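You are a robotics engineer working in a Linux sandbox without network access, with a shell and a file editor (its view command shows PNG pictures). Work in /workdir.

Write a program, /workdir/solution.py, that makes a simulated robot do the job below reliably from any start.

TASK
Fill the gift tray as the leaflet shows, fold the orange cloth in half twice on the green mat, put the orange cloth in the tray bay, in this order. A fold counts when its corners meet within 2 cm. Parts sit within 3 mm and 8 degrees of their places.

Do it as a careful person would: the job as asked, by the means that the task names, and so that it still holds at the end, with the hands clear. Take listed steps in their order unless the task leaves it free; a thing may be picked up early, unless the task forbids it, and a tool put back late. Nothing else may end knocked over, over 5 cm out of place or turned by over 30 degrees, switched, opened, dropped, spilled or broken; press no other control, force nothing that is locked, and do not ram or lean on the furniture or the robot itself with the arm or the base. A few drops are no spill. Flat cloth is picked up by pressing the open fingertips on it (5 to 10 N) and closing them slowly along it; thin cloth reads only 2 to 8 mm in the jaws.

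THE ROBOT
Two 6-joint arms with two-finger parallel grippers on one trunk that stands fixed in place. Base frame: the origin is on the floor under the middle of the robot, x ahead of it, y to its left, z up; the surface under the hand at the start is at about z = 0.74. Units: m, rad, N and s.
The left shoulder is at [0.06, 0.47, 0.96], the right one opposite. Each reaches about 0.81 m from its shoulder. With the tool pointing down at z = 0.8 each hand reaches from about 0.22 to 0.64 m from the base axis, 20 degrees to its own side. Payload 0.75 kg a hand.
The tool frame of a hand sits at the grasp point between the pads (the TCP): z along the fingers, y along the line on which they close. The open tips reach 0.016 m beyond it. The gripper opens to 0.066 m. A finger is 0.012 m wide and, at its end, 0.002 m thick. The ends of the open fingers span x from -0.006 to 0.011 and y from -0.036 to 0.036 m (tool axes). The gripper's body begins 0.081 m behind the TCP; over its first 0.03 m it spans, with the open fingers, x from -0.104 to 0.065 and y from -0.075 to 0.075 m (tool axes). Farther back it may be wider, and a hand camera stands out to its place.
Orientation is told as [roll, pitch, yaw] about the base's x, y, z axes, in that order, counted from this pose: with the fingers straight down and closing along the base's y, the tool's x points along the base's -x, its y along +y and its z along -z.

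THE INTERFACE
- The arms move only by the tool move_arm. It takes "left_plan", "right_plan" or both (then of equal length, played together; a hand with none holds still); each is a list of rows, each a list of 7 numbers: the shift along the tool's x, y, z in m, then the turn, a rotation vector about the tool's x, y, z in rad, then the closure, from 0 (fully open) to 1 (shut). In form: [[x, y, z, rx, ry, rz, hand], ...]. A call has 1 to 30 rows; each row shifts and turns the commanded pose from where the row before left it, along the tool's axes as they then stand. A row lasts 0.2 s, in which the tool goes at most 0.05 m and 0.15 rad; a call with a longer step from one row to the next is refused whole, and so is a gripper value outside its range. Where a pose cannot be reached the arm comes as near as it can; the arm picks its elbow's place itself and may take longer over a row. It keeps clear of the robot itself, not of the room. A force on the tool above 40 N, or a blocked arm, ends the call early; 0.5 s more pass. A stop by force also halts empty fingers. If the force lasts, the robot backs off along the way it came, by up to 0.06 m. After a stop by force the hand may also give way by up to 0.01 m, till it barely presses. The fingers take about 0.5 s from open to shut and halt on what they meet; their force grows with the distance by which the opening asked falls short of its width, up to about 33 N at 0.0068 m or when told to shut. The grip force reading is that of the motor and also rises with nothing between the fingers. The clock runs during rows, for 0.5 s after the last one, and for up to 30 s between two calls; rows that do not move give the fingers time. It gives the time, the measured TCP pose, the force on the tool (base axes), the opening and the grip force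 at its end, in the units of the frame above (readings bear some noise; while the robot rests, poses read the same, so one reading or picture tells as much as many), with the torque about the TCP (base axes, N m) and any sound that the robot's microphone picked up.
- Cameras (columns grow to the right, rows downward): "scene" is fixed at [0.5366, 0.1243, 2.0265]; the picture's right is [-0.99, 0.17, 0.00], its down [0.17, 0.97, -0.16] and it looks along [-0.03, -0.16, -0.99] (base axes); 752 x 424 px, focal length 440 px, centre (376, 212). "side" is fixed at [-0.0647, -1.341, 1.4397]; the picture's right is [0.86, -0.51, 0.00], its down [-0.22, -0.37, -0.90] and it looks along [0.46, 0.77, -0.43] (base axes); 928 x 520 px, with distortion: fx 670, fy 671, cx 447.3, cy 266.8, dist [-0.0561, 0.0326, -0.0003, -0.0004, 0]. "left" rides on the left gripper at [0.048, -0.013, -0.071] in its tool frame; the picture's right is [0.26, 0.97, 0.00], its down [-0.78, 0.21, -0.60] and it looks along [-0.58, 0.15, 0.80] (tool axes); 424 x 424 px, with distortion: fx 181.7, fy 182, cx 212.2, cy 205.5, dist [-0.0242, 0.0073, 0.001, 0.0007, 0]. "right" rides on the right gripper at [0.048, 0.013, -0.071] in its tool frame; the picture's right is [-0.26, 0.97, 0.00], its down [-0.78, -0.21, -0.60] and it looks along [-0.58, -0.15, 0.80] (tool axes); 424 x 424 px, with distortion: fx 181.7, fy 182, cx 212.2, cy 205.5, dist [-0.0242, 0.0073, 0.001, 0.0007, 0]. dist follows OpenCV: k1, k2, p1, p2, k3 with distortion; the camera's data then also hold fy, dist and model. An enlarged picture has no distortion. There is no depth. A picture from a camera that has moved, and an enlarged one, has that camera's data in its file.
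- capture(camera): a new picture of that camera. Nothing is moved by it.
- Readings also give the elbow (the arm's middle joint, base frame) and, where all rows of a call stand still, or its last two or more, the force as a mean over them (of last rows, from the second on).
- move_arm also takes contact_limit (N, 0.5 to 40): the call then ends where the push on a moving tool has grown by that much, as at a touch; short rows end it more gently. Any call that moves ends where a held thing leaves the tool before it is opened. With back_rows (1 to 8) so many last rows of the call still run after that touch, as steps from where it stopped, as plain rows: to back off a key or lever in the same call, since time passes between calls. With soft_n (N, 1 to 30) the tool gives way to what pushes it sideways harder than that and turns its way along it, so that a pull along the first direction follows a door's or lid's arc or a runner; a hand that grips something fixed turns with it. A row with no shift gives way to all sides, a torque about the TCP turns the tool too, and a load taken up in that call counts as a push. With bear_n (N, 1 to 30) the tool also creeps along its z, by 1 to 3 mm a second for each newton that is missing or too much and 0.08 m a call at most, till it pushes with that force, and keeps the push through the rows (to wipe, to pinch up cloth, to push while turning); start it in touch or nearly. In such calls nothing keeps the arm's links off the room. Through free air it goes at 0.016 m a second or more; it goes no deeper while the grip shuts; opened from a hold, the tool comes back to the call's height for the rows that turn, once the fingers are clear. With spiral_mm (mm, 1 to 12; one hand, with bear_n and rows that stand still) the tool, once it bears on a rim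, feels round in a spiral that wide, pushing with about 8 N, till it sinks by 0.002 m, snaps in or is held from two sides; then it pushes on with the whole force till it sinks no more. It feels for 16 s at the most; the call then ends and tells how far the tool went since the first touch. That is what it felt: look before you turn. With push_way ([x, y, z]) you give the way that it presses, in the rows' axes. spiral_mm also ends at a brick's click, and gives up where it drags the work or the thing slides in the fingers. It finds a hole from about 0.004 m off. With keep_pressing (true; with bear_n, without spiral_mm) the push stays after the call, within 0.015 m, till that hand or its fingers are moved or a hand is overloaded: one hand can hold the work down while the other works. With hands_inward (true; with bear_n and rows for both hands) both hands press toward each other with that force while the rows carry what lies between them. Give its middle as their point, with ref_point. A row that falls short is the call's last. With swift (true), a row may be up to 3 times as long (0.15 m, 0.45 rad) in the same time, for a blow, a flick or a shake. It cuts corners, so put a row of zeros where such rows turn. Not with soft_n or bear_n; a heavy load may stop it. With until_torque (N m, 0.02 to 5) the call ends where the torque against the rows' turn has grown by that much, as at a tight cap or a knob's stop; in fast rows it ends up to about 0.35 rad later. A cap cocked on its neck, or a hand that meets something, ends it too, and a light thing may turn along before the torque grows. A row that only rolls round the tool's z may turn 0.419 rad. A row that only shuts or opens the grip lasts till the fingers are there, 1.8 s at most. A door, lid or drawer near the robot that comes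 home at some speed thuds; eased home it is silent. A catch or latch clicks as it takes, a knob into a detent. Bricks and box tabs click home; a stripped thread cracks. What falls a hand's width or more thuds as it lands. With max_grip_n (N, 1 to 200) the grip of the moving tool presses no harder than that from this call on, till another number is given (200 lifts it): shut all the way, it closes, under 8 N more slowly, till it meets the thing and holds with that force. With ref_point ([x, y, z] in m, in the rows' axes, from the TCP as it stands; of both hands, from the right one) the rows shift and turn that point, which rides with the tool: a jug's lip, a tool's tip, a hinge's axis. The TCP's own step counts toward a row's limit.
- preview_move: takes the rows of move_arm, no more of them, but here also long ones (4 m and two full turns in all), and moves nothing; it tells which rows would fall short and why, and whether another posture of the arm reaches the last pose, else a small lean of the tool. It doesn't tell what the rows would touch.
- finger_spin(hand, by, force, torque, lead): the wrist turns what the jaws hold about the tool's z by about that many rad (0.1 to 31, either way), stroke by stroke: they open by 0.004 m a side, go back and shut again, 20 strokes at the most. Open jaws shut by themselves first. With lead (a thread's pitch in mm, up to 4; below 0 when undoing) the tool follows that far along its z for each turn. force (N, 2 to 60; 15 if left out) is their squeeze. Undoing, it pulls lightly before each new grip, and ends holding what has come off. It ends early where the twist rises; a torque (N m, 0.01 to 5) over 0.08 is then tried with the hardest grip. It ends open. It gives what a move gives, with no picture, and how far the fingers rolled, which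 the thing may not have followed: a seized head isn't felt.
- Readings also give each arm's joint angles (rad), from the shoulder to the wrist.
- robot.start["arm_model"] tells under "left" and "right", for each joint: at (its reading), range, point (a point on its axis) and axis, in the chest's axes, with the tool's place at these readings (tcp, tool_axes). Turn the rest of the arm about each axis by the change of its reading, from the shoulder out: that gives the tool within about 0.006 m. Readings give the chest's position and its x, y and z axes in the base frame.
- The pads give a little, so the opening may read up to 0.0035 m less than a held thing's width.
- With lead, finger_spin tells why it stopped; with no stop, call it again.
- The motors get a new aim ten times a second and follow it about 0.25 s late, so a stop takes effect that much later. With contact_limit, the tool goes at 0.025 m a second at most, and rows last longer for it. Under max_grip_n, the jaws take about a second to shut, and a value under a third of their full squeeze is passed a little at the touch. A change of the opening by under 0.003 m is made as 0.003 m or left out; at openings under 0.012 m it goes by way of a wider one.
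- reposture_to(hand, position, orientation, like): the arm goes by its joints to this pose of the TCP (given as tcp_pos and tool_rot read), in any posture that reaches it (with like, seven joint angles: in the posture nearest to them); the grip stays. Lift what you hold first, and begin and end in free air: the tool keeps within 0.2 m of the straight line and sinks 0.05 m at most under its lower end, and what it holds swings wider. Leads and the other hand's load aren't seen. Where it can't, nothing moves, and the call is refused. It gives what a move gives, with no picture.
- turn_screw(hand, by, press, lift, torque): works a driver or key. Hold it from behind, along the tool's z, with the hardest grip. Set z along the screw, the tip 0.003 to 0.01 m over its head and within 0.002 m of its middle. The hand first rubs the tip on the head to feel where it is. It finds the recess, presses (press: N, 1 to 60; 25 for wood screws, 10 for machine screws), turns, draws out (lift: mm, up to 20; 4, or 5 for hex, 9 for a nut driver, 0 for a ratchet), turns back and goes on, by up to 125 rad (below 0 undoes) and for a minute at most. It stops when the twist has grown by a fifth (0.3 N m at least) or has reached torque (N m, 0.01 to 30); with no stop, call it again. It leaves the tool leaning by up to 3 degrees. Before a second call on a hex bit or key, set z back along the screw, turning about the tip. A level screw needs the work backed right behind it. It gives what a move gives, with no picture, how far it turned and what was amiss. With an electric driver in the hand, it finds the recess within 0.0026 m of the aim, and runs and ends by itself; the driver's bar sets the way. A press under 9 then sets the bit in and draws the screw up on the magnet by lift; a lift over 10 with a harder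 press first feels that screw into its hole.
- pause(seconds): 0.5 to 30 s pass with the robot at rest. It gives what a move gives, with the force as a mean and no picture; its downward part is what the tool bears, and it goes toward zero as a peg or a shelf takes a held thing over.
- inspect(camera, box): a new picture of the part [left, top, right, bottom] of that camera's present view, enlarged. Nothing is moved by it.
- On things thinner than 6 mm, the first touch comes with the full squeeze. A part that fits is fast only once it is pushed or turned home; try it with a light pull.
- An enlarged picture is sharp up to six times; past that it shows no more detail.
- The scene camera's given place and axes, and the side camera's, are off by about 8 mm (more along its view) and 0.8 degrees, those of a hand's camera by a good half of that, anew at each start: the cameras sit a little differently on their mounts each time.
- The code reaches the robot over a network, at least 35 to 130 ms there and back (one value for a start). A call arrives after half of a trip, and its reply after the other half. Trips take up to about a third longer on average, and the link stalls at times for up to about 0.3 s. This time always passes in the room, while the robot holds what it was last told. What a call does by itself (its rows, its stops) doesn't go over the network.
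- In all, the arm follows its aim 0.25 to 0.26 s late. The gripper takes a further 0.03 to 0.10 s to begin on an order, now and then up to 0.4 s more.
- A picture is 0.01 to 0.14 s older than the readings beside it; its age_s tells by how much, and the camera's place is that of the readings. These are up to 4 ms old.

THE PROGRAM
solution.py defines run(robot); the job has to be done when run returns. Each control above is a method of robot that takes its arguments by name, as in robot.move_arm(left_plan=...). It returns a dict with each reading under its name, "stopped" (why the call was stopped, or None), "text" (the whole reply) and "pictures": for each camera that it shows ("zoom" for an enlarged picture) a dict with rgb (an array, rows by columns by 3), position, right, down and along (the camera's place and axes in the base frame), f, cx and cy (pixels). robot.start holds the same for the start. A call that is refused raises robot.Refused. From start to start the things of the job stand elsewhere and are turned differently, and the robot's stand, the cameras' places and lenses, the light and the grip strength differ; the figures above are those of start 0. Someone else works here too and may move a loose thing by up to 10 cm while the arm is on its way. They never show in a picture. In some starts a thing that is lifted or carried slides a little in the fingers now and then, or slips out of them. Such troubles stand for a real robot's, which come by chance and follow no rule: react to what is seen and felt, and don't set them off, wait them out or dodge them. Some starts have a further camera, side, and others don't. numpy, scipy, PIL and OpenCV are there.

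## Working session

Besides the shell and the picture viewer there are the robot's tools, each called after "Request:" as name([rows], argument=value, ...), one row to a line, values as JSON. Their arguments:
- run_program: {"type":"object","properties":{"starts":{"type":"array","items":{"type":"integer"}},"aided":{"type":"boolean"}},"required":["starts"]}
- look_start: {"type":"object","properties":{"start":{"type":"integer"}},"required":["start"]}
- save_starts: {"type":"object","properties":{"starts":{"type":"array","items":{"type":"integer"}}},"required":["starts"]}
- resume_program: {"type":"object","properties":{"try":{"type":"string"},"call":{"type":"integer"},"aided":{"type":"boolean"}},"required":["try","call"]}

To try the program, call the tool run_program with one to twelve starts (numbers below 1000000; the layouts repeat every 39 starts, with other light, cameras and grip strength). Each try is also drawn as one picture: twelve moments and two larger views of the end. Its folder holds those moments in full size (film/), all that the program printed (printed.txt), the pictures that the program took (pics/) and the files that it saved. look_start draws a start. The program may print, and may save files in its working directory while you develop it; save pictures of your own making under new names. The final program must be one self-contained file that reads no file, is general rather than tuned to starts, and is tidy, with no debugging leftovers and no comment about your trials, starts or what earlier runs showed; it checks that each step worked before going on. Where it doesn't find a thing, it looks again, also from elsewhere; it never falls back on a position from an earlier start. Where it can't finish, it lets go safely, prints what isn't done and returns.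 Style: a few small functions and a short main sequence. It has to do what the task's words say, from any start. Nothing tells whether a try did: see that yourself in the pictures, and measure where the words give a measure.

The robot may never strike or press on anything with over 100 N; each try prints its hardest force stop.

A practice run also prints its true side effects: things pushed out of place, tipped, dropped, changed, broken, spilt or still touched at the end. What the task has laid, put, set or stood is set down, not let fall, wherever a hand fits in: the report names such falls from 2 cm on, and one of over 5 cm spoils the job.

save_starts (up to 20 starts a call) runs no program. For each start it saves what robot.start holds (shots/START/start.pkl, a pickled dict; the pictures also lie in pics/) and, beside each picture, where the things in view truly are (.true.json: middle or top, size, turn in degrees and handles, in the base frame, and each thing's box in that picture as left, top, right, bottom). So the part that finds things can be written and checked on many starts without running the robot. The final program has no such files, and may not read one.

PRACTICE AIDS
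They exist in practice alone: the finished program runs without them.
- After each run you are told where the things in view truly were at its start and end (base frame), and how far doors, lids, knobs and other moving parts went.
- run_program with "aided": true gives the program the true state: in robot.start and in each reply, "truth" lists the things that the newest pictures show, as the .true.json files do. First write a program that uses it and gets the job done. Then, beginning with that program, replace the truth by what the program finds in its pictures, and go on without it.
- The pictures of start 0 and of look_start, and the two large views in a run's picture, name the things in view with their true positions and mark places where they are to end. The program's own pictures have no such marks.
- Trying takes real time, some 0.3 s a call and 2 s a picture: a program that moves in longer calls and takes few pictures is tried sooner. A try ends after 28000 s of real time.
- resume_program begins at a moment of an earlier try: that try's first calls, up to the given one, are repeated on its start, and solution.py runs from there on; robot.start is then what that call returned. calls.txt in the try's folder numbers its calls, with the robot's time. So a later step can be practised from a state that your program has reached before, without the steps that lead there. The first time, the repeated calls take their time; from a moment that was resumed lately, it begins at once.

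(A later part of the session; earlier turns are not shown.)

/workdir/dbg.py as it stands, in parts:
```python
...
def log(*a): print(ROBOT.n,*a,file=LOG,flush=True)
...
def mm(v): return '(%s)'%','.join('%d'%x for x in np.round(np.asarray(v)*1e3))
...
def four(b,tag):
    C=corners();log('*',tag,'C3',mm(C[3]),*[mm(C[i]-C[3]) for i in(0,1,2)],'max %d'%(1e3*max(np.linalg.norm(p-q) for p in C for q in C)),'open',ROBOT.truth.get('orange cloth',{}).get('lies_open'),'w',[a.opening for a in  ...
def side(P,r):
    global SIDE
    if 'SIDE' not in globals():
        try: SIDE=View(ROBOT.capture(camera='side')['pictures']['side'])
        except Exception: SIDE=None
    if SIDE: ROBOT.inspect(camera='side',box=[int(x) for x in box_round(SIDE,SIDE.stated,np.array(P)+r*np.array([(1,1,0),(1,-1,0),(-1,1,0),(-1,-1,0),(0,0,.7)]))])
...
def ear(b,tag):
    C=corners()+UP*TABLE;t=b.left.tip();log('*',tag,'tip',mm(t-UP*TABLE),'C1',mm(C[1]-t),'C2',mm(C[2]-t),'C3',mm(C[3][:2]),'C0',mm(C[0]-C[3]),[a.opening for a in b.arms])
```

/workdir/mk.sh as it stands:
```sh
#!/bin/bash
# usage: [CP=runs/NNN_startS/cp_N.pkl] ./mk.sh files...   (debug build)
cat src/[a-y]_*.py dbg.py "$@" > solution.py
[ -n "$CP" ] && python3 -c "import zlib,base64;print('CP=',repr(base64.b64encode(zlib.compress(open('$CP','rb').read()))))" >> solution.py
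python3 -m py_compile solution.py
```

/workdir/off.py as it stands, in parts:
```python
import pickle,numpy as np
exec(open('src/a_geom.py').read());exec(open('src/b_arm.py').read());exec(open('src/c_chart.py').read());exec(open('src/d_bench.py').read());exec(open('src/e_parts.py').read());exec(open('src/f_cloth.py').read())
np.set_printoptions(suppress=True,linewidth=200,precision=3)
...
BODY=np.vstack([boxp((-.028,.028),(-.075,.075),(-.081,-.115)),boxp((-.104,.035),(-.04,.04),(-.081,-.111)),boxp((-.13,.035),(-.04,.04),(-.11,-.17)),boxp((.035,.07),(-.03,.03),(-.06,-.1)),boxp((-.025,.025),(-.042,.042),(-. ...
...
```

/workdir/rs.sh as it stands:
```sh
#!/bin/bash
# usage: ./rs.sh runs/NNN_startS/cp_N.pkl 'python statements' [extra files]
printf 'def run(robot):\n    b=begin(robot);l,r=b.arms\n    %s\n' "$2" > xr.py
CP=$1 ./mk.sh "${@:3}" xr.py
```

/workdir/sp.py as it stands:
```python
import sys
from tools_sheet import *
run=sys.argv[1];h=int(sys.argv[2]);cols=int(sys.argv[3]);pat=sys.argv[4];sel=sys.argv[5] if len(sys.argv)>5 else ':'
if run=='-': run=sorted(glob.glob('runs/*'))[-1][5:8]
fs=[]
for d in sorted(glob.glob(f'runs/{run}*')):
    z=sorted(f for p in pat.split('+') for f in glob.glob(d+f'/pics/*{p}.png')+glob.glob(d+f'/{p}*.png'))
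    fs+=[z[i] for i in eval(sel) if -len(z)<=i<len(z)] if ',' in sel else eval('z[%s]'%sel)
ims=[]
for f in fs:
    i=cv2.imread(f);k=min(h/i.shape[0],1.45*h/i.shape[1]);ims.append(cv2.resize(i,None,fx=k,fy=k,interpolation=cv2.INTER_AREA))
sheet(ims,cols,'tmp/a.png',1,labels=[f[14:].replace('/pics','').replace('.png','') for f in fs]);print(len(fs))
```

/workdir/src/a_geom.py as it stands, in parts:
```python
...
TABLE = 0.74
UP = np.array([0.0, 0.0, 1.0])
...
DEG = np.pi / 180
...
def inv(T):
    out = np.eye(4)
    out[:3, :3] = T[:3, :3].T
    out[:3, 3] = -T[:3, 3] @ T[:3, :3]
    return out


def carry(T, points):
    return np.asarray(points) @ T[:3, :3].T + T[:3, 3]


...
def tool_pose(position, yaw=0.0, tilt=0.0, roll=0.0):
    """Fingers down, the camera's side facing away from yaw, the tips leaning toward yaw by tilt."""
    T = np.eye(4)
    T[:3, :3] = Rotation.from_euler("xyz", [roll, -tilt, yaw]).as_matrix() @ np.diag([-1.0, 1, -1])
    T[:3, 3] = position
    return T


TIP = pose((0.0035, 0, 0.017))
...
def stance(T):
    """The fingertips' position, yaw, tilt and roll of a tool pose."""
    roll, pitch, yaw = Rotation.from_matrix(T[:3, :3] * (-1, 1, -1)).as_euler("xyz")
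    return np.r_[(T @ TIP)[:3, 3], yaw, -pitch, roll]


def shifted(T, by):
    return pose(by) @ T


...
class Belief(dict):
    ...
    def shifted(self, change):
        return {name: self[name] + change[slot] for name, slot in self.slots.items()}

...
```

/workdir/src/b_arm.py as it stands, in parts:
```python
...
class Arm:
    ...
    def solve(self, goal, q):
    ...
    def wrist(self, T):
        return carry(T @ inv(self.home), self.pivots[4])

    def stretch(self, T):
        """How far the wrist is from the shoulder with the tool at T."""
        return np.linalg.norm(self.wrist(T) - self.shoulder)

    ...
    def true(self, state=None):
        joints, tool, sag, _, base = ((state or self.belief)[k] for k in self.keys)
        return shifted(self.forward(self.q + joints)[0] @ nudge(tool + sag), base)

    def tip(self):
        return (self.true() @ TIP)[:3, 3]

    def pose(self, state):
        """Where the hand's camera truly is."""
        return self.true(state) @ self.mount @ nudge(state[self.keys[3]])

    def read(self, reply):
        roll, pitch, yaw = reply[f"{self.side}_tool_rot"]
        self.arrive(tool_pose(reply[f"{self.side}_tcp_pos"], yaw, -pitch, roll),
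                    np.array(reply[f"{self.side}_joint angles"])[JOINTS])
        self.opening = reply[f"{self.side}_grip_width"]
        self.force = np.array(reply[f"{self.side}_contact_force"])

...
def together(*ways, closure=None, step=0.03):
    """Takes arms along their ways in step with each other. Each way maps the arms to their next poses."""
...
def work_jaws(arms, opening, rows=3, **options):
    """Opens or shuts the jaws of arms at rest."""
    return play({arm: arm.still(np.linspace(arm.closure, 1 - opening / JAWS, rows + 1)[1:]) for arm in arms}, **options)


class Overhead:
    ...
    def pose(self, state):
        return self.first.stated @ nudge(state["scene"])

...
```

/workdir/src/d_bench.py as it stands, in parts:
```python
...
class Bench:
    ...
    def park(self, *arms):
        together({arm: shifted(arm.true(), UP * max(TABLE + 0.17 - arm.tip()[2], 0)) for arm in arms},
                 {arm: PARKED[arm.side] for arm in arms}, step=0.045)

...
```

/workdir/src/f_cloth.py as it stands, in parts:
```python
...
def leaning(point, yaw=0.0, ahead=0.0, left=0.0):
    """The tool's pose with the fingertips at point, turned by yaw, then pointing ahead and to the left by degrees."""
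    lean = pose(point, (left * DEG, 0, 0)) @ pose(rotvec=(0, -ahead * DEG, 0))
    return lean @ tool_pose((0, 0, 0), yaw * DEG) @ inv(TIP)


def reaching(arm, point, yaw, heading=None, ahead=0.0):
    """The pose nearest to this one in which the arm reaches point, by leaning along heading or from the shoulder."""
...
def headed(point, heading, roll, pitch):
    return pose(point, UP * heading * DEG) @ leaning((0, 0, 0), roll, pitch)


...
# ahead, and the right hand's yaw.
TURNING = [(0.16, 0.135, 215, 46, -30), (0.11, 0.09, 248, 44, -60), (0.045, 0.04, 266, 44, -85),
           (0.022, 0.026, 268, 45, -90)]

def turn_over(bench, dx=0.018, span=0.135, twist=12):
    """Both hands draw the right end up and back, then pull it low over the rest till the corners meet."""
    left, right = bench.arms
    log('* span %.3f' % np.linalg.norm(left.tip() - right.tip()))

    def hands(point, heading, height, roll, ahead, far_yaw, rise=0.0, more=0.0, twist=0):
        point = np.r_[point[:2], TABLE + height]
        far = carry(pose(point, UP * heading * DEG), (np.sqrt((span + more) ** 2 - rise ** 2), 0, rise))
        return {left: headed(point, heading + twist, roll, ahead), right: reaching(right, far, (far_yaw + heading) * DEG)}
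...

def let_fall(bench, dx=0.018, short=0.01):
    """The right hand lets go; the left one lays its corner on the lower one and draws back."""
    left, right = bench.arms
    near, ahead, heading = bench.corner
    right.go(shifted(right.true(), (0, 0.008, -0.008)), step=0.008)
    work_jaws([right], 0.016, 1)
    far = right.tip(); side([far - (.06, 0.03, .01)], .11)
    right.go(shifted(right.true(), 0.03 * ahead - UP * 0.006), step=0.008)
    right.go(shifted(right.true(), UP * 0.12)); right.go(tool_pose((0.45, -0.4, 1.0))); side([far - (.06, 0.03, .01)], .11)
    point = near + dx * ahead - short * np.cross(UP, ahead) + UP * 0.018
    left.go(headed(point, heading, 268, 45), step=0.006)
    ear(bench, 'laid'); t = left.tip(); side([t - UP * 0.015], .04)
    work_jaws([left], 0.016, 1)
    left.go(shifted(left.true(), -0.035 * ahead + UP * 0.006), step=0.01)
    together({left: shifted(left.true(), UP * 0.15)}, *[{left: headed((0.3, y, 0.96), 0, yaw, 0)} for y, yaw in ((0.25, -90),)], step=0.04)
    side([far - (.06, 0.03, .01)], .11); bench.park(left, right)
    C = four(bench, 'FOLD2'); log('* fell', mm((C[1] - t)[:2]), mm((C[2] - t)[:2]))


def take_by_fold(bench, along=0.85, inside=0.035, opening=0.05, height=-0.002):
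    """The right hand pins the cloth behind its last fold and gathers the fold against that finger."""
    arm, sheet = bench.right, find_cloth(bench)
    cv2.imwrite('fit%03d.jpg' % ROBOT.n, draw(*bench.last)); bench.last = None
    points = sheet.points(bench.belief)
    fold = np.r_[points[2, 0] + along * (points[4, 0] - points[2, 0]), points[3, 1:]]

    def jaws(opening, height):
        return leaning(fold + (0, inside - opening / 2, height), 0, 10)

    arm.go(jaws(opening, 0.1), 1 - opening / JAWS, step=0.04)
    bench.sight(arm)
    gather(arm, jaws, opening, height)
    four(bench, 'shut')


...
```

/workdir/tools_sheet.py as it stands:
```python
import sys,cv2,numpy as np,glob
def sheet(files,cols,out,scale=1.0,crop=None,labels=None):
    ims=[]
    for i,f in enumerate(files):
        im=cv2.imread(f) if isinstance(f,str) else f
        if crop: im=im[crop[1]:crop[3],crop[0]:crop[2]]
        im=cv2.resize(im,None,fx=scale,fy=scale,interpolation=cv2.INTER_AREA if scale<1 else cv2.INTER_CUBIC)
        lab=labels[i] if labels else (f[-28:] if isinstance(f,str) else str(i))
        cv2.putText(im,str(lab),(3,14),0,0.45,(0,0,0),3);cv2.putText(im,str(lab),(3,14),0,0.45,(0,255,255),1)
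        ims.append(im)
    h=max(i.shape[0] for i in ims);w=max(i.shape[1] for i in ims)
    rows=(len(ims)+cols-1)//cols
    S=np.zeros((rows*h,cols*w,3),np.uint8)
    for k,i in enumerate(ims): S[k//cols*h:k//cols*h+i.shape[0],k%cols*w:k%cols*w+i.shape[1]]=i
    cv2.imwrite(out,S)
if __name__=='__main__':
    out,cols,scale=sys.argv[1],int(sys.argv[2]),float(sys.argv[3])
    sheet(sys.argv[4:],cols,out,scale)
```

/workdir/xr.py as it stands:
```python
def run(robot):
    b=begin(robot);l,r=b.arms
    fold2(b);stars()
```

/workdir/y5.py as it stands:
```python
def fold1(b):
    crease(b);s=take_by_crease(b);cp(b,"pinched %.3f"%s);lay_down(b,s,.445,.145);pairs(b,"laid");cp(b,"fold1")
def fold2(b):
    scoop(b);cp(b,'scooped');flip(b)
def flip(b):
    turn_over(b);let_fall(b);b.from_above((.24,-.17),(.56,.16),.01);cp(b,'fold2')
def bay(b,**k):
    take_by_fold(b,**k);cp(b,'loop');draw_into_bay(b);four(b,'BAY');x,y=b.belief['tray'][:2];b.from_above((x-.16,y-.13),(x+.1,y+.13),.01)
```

View /workdir/tmp/a.png

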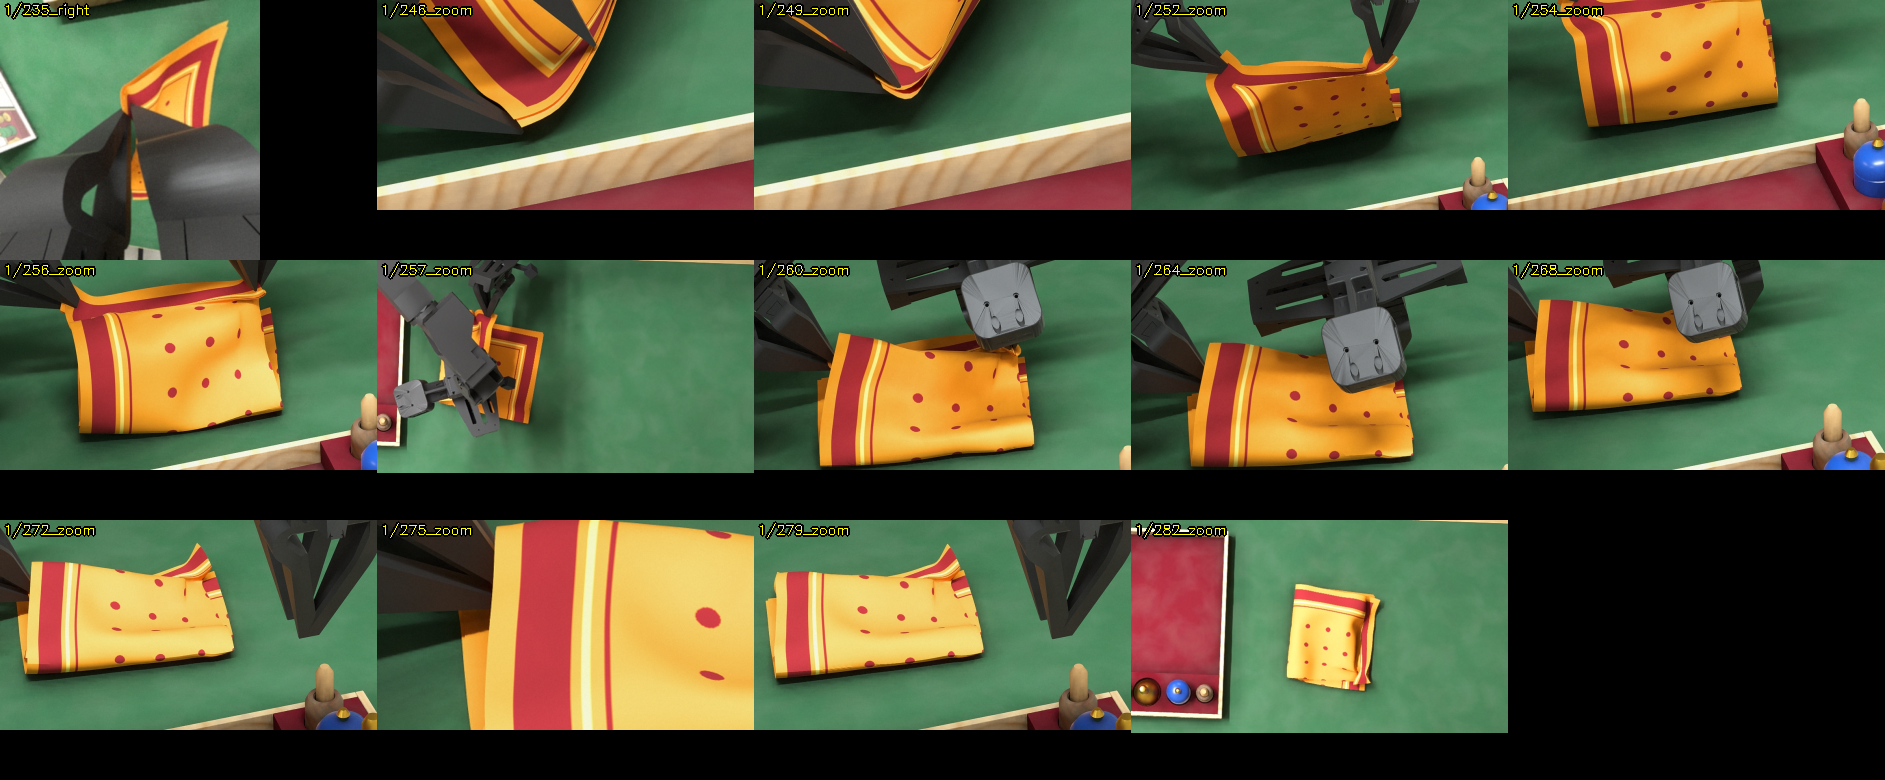

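```bash
cd /workdir; python3 - <<'E'
s=open('src/f_cloth.py').read()
a=s.index('TURNING = ');b=s.index('def turn_over(')
s=s[:a]+'''TURNING = [(0.16, 0.14, 205, 46, -25), (0.11, 0.115, 222, 45, -50), (0.05, 0.07, 240, 44, -75),
           (0.02, 0.035, 255, 45, -88)]


'''+s[b:]
a=s.index('def let_fall(');b=s.index('def take_by_fold(')
s=s[:a]+'''def let_fall(bench, dx=0.014, short=0.007):
    """The right hand lets go; the left one lays its corner on the lower one and draws back."""
    left, right = bench.arms
    near, ahead, heading = bench.corner
    across = np.cross(UP, ahead)
    point = near + dx * ahead - short * across
    far = point + 0.137 * ahead - 0.012 * across
    together({left: headed(point + UP * 0.016, heading, 264, 45),
              right: reaching(right, far + UP * 0.012, np.arctan2(ahead[1], ahead[0]) - 90 * DEG)}, step=0.006)
    ear(bench, 'laid'); t = left.tip(); side([t + (.06, -.03, -.01)], .11)
    work_jaws(bench.arms, 0.016, 1)
    T, F = left.true(), right.true()
    together({left: shifted(T, -0.028 * ahead + UP * 0.004), right: shifted(F, UP * 0.02)},
             {left: shifted(T, -0.028 * ahead + UP * 0.04), right: shifted(F, UP * 0.05)}, step=0.01)
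    four(bench, 'free'); side([t + (.06, -.03, -.01)], .11)
    together({left: shifted(T, UP * 0.04 - 0.008 * ahead), right: shifted(F, UP * 0.05 + 0.005 * across)}, closure=1)
    together({left: shifted(T, -UP * 0.014 - 0.008 * ahead), right: shifted(F, -UP * 0.01 + 0.01 * across + 0.005 * ahead)}, step=0.006)
    four(bench, 'pressed'); log('*', left.force, right.force)
    together({left: shifted(T, UP * 0.03), right: shifted(F, UP * 0.03)}, {left: shifted(T, UP * 0.15), right: shifted(F, UP * 0.15)},
             {left: headed((0.3, 0.25, 0.96), 0, -90, 0), right: tool_pose((0.45, -0.4, 1.0))}, step=0.04)
    side([t + (.06, -.03, -.01)], .11); bench.park(left, right)
    C = four(bench, 'FOLD2'); log('* fell', mm((C[1] - t)[:2]), mm((C[2] - t)[:2]))


'''+s[b:]
open('src/f_cloth.py','w').write(s)
E
./rs.sh runs/129_start1/cp_212.pkl 'flip(b);stars()' y5.py; ls runs/129_start1/*.pkl; grep -c . runs/129_start1/calls.txt; sed -n '210,216p' runs/129_start1/calls.txt | cut -c1-100
```

```text
runs/129_start1/cp_213.pkl
runs/129_start1/cp_229.pkl
runs/129_start1/cp_246.pkl
246
210 310.5 s inspect
211 313.5 s move_arm
212 313.6 s capture
213 313.7 s inspect
214 318.7 s move_arm
215 318.8 s capture
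216 318.9 s inspectTraceback (most recent call last):
  File "<string>", line 1, in <module>
    import zlib,base64;print('CP=',repr(base64.b64encode(zlib.compress(open('runs/129_start1/cp_212.pkl','rb').read()))))
                                                                       ~~~~^^^^^^^^^^^^^^^^^^^^^^^^^^^^^^^^^^^
FileNotFoundError: [Errno 2] No such file or directory: 'runs/129_start1/cp_212.pkl'
```

```bash
cd /workdir; ./rs.sh runs/120_start1/cp_195.pkl 'fold2(b);stars()' y5.py
```

```text
(no output)
```

Request:
resume_program(try="120_start1", call=195, aided=true)

```text
start 1: the program ran to its end; ended at 346 s after 49 calls; force stops 0; side effects: none; picture: runs/130_start1/film.png
truly, at the start (base frame, m): incense stand middle [0.493, -0.096, 0.757], turned 58.0 degrees; blue powder jar middle [0.398, -0.11, 0.765], turned -89.0 degrees; brass bell middle [0.353, -0.034, 0.779], turned 152.0 degrees; green powder jar middle [0.579, -0.018, 0.765], turned -121.0 degrees; brass candlestick middle [0.477, -0.012, 0.763], turned -71.0 degrees; white candle middle [0.261, -0.127, 0.765], turned -165.0 degrees; stubby incense stick middle [0.26, -0.024, 0.758], turned -95.0 degrees; orange cloth middle [0.484, 0.206, 0.742], its own corners [[0.321, 0.377, 0.74], [0.307, 0.048, 0.74], [0.647, 0.033, 0.74], [0.661, 0.363, 0.74]], 100% lying open; green mat top [0.547, 0.02, 0.74], turned -90.0 degrees; tray bay top [0.365, -0.285, 0.745], turned -90.0 degrees; red-lined gift tray middle [0.396, -0.285, 0.752], turned -90.0 degrees
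truly, at the end (base frame, m): incense stand middle [0.511, -0.191, 0.769], turned 57.0 degrees; blue powder jar middle [0.511, -0.232, 0.777], turned -80.0 degrees; brass bell middle [0.513, -0.283, 0.791], turned 151.0 degrees; green powder jar middle [0.511, -0.331, 0.777], turned 148.0 degrees; brass candlestick middle [0.512, -0.377, 0.775], turned -56.0 degrees; white candle middle [0.513, -0.377, 0.807], turned -166.0 degrees; stubby incense stick middle [0.512, -0.191, 0.792], turned -96.0 degrees; orange cloth middle [0.412, 0.025, 0.747], its own corners [[0.335, 0.087, 0.741], [0.339, 0.088, 0.747], [0.346, 0.1, 0.752], [0.336, 0.083, 0.74]], 20% lying open; green mat top [0.547, 0.02, 0.74], turned -90.0 degrees; tray bay top [0.365, -0.285, 0.745], turned -90.0 degrees; gold parcel middle [0.337, -0.675, 0.757], turned -85.0 degrees; wick packet middle [0.447, -0.675, 0.755], turned -93.0 degrees; teal box lid flap middle [0.412, -0.783, 0.741], turned to 0.0 degrees (shut 90.0, open 0.0); teal box left lid wing middle [0.276, -0.896, 0.741], turned to 0.0 degrees (shut 90.0, open 0.0); teal box lid middle [0.412, -0.899, 0.741], turned to 0.0 degrees (shut 90.0, open 0.0)
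truly, parts that move: teal box lid flap turns from 90 (shut) to 0 (open) degrees: 0 at the start, 0 to 0 on the way, 0 at the end; teal box left lid wing turns from 90 (shut) to 0 (open) degrees: 0 at the start, 0 to 0 on the way, 0 at the end; teal box lid turns from 90 (shut) to 0 (open) degrees: 0 at the start, 0 to 0 on the way, 0 at the end
203 WRIST left 55 0.568 [  76.   59.   52.  -50.   58. -168.]
207 * tri 3 (13,5,7) (13,5,7) C2 (354,-127,21) C1 (-2,5,-1)
207 WRIST left 56 0.584 [  71.   68.   42.  -50.   56. -173.]
210 WRIST left 56 0.584 [  73.   66.   45.  -50.   57. -171.]
212 * shut tip (385,-114,33) C1 (-21,-10,-1) C2 (-19,-15,-2) C3 (311,199) C0 (3,3,1) [0.0017, 0.0017]
213 * span 0.108
215 * hung tip (327,-120,159) C1 (-14,-1,4) C2 (-6,-3,9) C3 (351,91) C0 (3,1,0) [0.0017, 0.0017]
222 * C3 (350,84) (3,1,1) seen (10,-1) far (160,-27)
226 * C3 (350,84) (4,2,0) seen (11,0)
229 * turned tip (377,63,36) C1 (-18,5,2) C2 (-14,16,1) C3 (350,83) C0 (3,4,1) [0.002, 0.0017]
231 * laid tip (376,74,18) C1 (-19,6,0) C2 (-16,17,-1) C3 (349,83) C0 (4,4,1) [0.0022, 0.002]
235 * free C3 (334,84,0) (0,4,1) (6,4,14) (11,15,14) max 23 open 0.2 w [0.0162, 0.016]
239 * pressed C3 (337,81,0) (-1,3,0) (2,4,1) (8,14,7) max 17 open 0.2 w [0.0, 0.0]
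239 * [-2.5  8.2 13.8] [-3.4 -3.4  3.2]
243 * FOLD2 C3 (336,83,0) (-1,4,1) (3,5,7) (10,17,12) max 23 open 0.2 w [0.0, 0.0]
243 * fell (-37,14) (-30,26)
```

```bash
cd /workdir; python3 sp.py - 260 5 zoom+left -10:
```

```text
10
```

View /workdir/tmp/a.png

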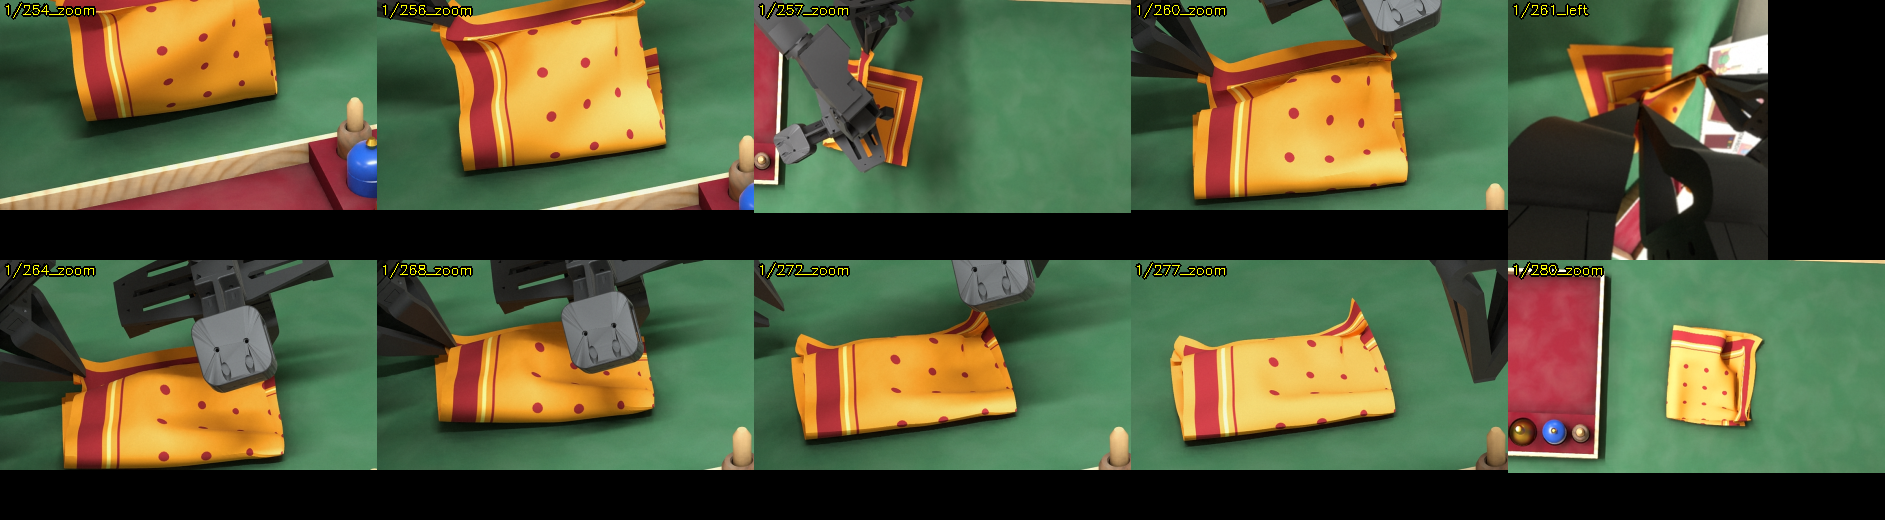

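```bash
cd /workdir; cat >> v1.py <<'E'
def flap(J,heading,th,skew=35,apex=.03,kink=46,grip=(.012,.01),bulge=.025):
    """left tool pose: J near-left lower corner, flap turned by th degrees"""
    th=th*DEG;phi=-skew*DEG*np.sin(th)**.7 if 0<th<np.pi else 0
    u=np.array([np.cos(phi),np.sin(phi),0]);A=np.array([apex,-.167,0])
    hinge=pose(A,-u*th)@pose(-A)
    k=kink*np.cos(th)
    T=hinge@leaning((grip[0],-.334+grip[1],0),0,90-k)@pose((TIP[:3,3]),(0,0,-np.pi/2))@inv(TIP)
    T=shifted(T,bulge*np.sin(th)*np.cross(u,UP)+UP*.016*abs(np.cos(th)))
    return pose(np.r_[J[:2],TABLE],UP*heading*DEG)@T
E
cat > /tmp/k4.py <<'E'
exec(open('off.py').read());exec(open('v1.py').read())
def P(x,y,z): return np.array([x,y,TABLE+z])
def plat(T):
    a=carry(T,BODY);return 1e3*np.maximum(a[:,0]-.17,a[:,2]-.84).min()
print(np.round(flap((.31,.2),0,0)-headed(P(.322,-.124,.016),0,90,44),3))
for sk,J,hd in((35,(.312,.2),0),(25,(.32,.2),0),(45,(.312,.2),0)):
  q=np.array([72,68,41,-50,56,-173])*DEG;print(sk)
  for th in range(15,181,15):
    T=flap(J,hd,th,sk);q=L.solve(T,q);z=T[:3,2]
    print(th,np.round(stance(T)[:3]-UP*TABLE,3),'pitch %d head %d'%(np.arccos(-z[2])/DEG,np.arctan2(z[1],z[0])/DEG),np.round(q/DEG)[3:],'plat %d low %d st %.3f'%(plat(T),1e3*(carry(T,BODY)[:,2].min()-TABLE),L.stretch(T)),np.round(L.wrist(T),2))
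E
python3 /tmp/k4.py
```

```text
[[ 0.  0.  0.  0.]
 [ 0. -0.  0.  0.]
 [ 0.  0.  0.  0.]
 [ 0.  0.  0.  0.]]
35
15 [ 0.324 -0.125  0.056] pitch 43 head -15 [ -49.   55. -162.] plat 9 low 62 st 0.565 [ 0.18 -0.08  0.95]
30 [ 0.327 -0.117  0.09 ] pitch 45 head -27 [ -54.   42. -146.] plat 20 low 86 st 0.528 [ 0.19 -0.04  0.98]
45 [ 0.336 -0.101  0.116] pitch 49 head -35 [ -62.   32. -129.] plat 22 low 95 st 0.496 [ 0.2 -0.   1. ]
60 [ 0.35  -0.082  0.132] pitch 52 head -38 [ -73.   26. -109.] plat 23 low 100 st 0.471 [0.22 0.03 1.  ]
75 [ 0.369 -0.058  0.139] pitch 54 head -38 [-83.  24. -89.] plat 25 low 101 st 0.453 [0.23 0.05 1.  ]
90 [ 0.389 -0.031  0.139] pitch 54 head -34 [-90.  24. -72.] plat 28 low 102 st 0.439 [0.24 0.07 1.  ]
105 [0.409 0.002 0.139] pitch 54 head -30 [-88.  26. -61.] plat 34 low 101 st 0.429 [0.26 0.09 1.  ]
120 [0.425 0.04  0.132] pitch 52 head -24 [-86.  27. -50.] plat 39 low 100 st 0.416 [0.27 0.11 1.  ]
135 [0.432 0.084 0.116] pitch 49 head -19 [-84.  28. -36.] plat 37 low 95 st 0.398 [0.28 0.14 1.  ]
150 [0.424 0.129 0.09 ] pitch 45 head -15 [-88.  27. -13.] plat 36 low 86 st 0.369 [0.27 0.17 0.98]
165 [0.395 0.169 0.056] pitch 43 head -12 [-98.  29.  22.] plat 24 low 62 st 0.330 [0.25 0.2  0.95]
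180 [0.324 0.19  0.016] pitch 44 head 0 [-89.  40.  59.] plat 8 low 27 st 0.309 [0.17 0.19 0.91]
25
15 [ 0.332 -0.125  0.056] pitch 44 head -14 [ -50.   55. -161.] plat 16 low 61 st 0.566 [ 0.18 -0.08  0.95]
30 [ 0.334 -0.116  0.092] pitch 48 head -26 [ -59.   42. -141.] plat 17 low 81 st 0.526 [ 0.19 -0.04  0.97]
45 [ 0.341 -0.098  0.12 ] pitch 54 head -32 [ -75.   34. -116.] plat 12 low 86 st 0.490 [ 0.19 -0.    0.98]
60 [ 0.353 -0.074  0.14 ] pitch 59 head -33 [-92.  33. -88.] plat 8 low 83 st 0.460 [0.2  0.03 0.99]
75 [ 0.368 -0.044  0.149] pitch 63 head -30 [-101.   37.  -66.] plat 5 low 81 st 0.438 [0.2  0.06 0.98]
90 [ 0.385 -0.011  0.15 ] pitch 65 head -24 [-102.   41.  -51.] plat 5 low 82 st 0.423 [0.21 0.07 0.98]
105 [0.4   0.026 0.149] pitch 63 head -18 [-97.  44. -41.] plat 12 low 81 st 0.413 [0.21 0.09 0.98]
120 [0.411 0.066 0.14 ] pitch 59 head -11 [-91.  44. -32.] plat 13 low 83 st 0.403 [0.23 0.1  0.99]
135 [0.414 0.107 0.12 ] pitch 54 head -6 [-85.  43. -21.] plat 21 low 86 st 0.388 [0.24 0.13 0.98]
150 [0.406 0.145 0.092] pitch 48 head -4 [-83.  39.  -4.] plat 24 low 81 st 0.364 [0.24 0.15 0.97]
165 [0.383 0.175 0.056] pitch 44 head -4 [-89.  35.  23.] plat 23 low 61 st 0.333 [0.23 0.18 0.95]
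180 [0.332 0.19  0.016] pitch 44 head 0 [-89.  40.  58.] plat 13 low 27 st 0.312 [0.18 0.19 0.91]
45
15 [ 0.324 -0.125  0.056] pitch 42 head -15 [ -47.   56. -163.] plat 10 low 63 st 0.566 [ 0.18 -0.08  0.95]
30 [ 0.327 -0.118  0.088] pitch 42 head -28 [ -47.   42. -153.] plat 24 low 91 st 0.532 [ 0.2  -0.04  0.98]
45 [ 0.337 -0.105  0.109] pitch 43 head -38 [ -46.   32. -146.] plat 30 low 103 st 0.508 [ 0.22 -0.01  1.  ]
60 [ 0.353 -0.091  0.121] pitch 44 head -43 [ -44.   25. -141.] plat 37 low 111 st 0.492 [0.24 0.02 1.01]
75 [ 0.372 -0.074  0.125] pitch 44 head -45 [ -41.   20. -137.] plat 43 low 115 st 0.481 [0.26 0.04 1.02]
90 [ 0.394 -0.054  0.124] pitch 45 head -44 [ -41.   18. -129.] plat 50 low 117 st 0.474 [0.28 0.06 1.01]
105 [ 0.417 -0.028  0.125] pitch 44 head -42 [ -42.   17. -118.] plat 57 low 115 st 0.465 [0.3  0.08 1.02]
120 [0.438 0.008 0.121] pitch 44 head -37 [ -48.   17. -101.] plat 63 low 111 st 0.452 [0.31 0.1  1.01]
135 [0.45  0.055 0.109] pitch 43 head -32 [-58.  16. -75.] plat 65 low 103 st 0.428 [0.32 0.13 1.  ]
150 [0.446 0.108 0.088] pitch 42 head -26 [-81.  16. -33.] plat 51 low 91 st 0.390 [0.31 0.17 0.98]
165 [0.414 0.161 0.056] pitch 42 head -19 [-107.   22.   21.] plat 34 low 63 st 0.338 [0.27 0.21 0.95]
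180 [0.324 0.19  0.016] pitch 44 head 0 [-89.  40.  59.] plat 8 low 27 st 0.309 [0.17 0.19 0.91]
```

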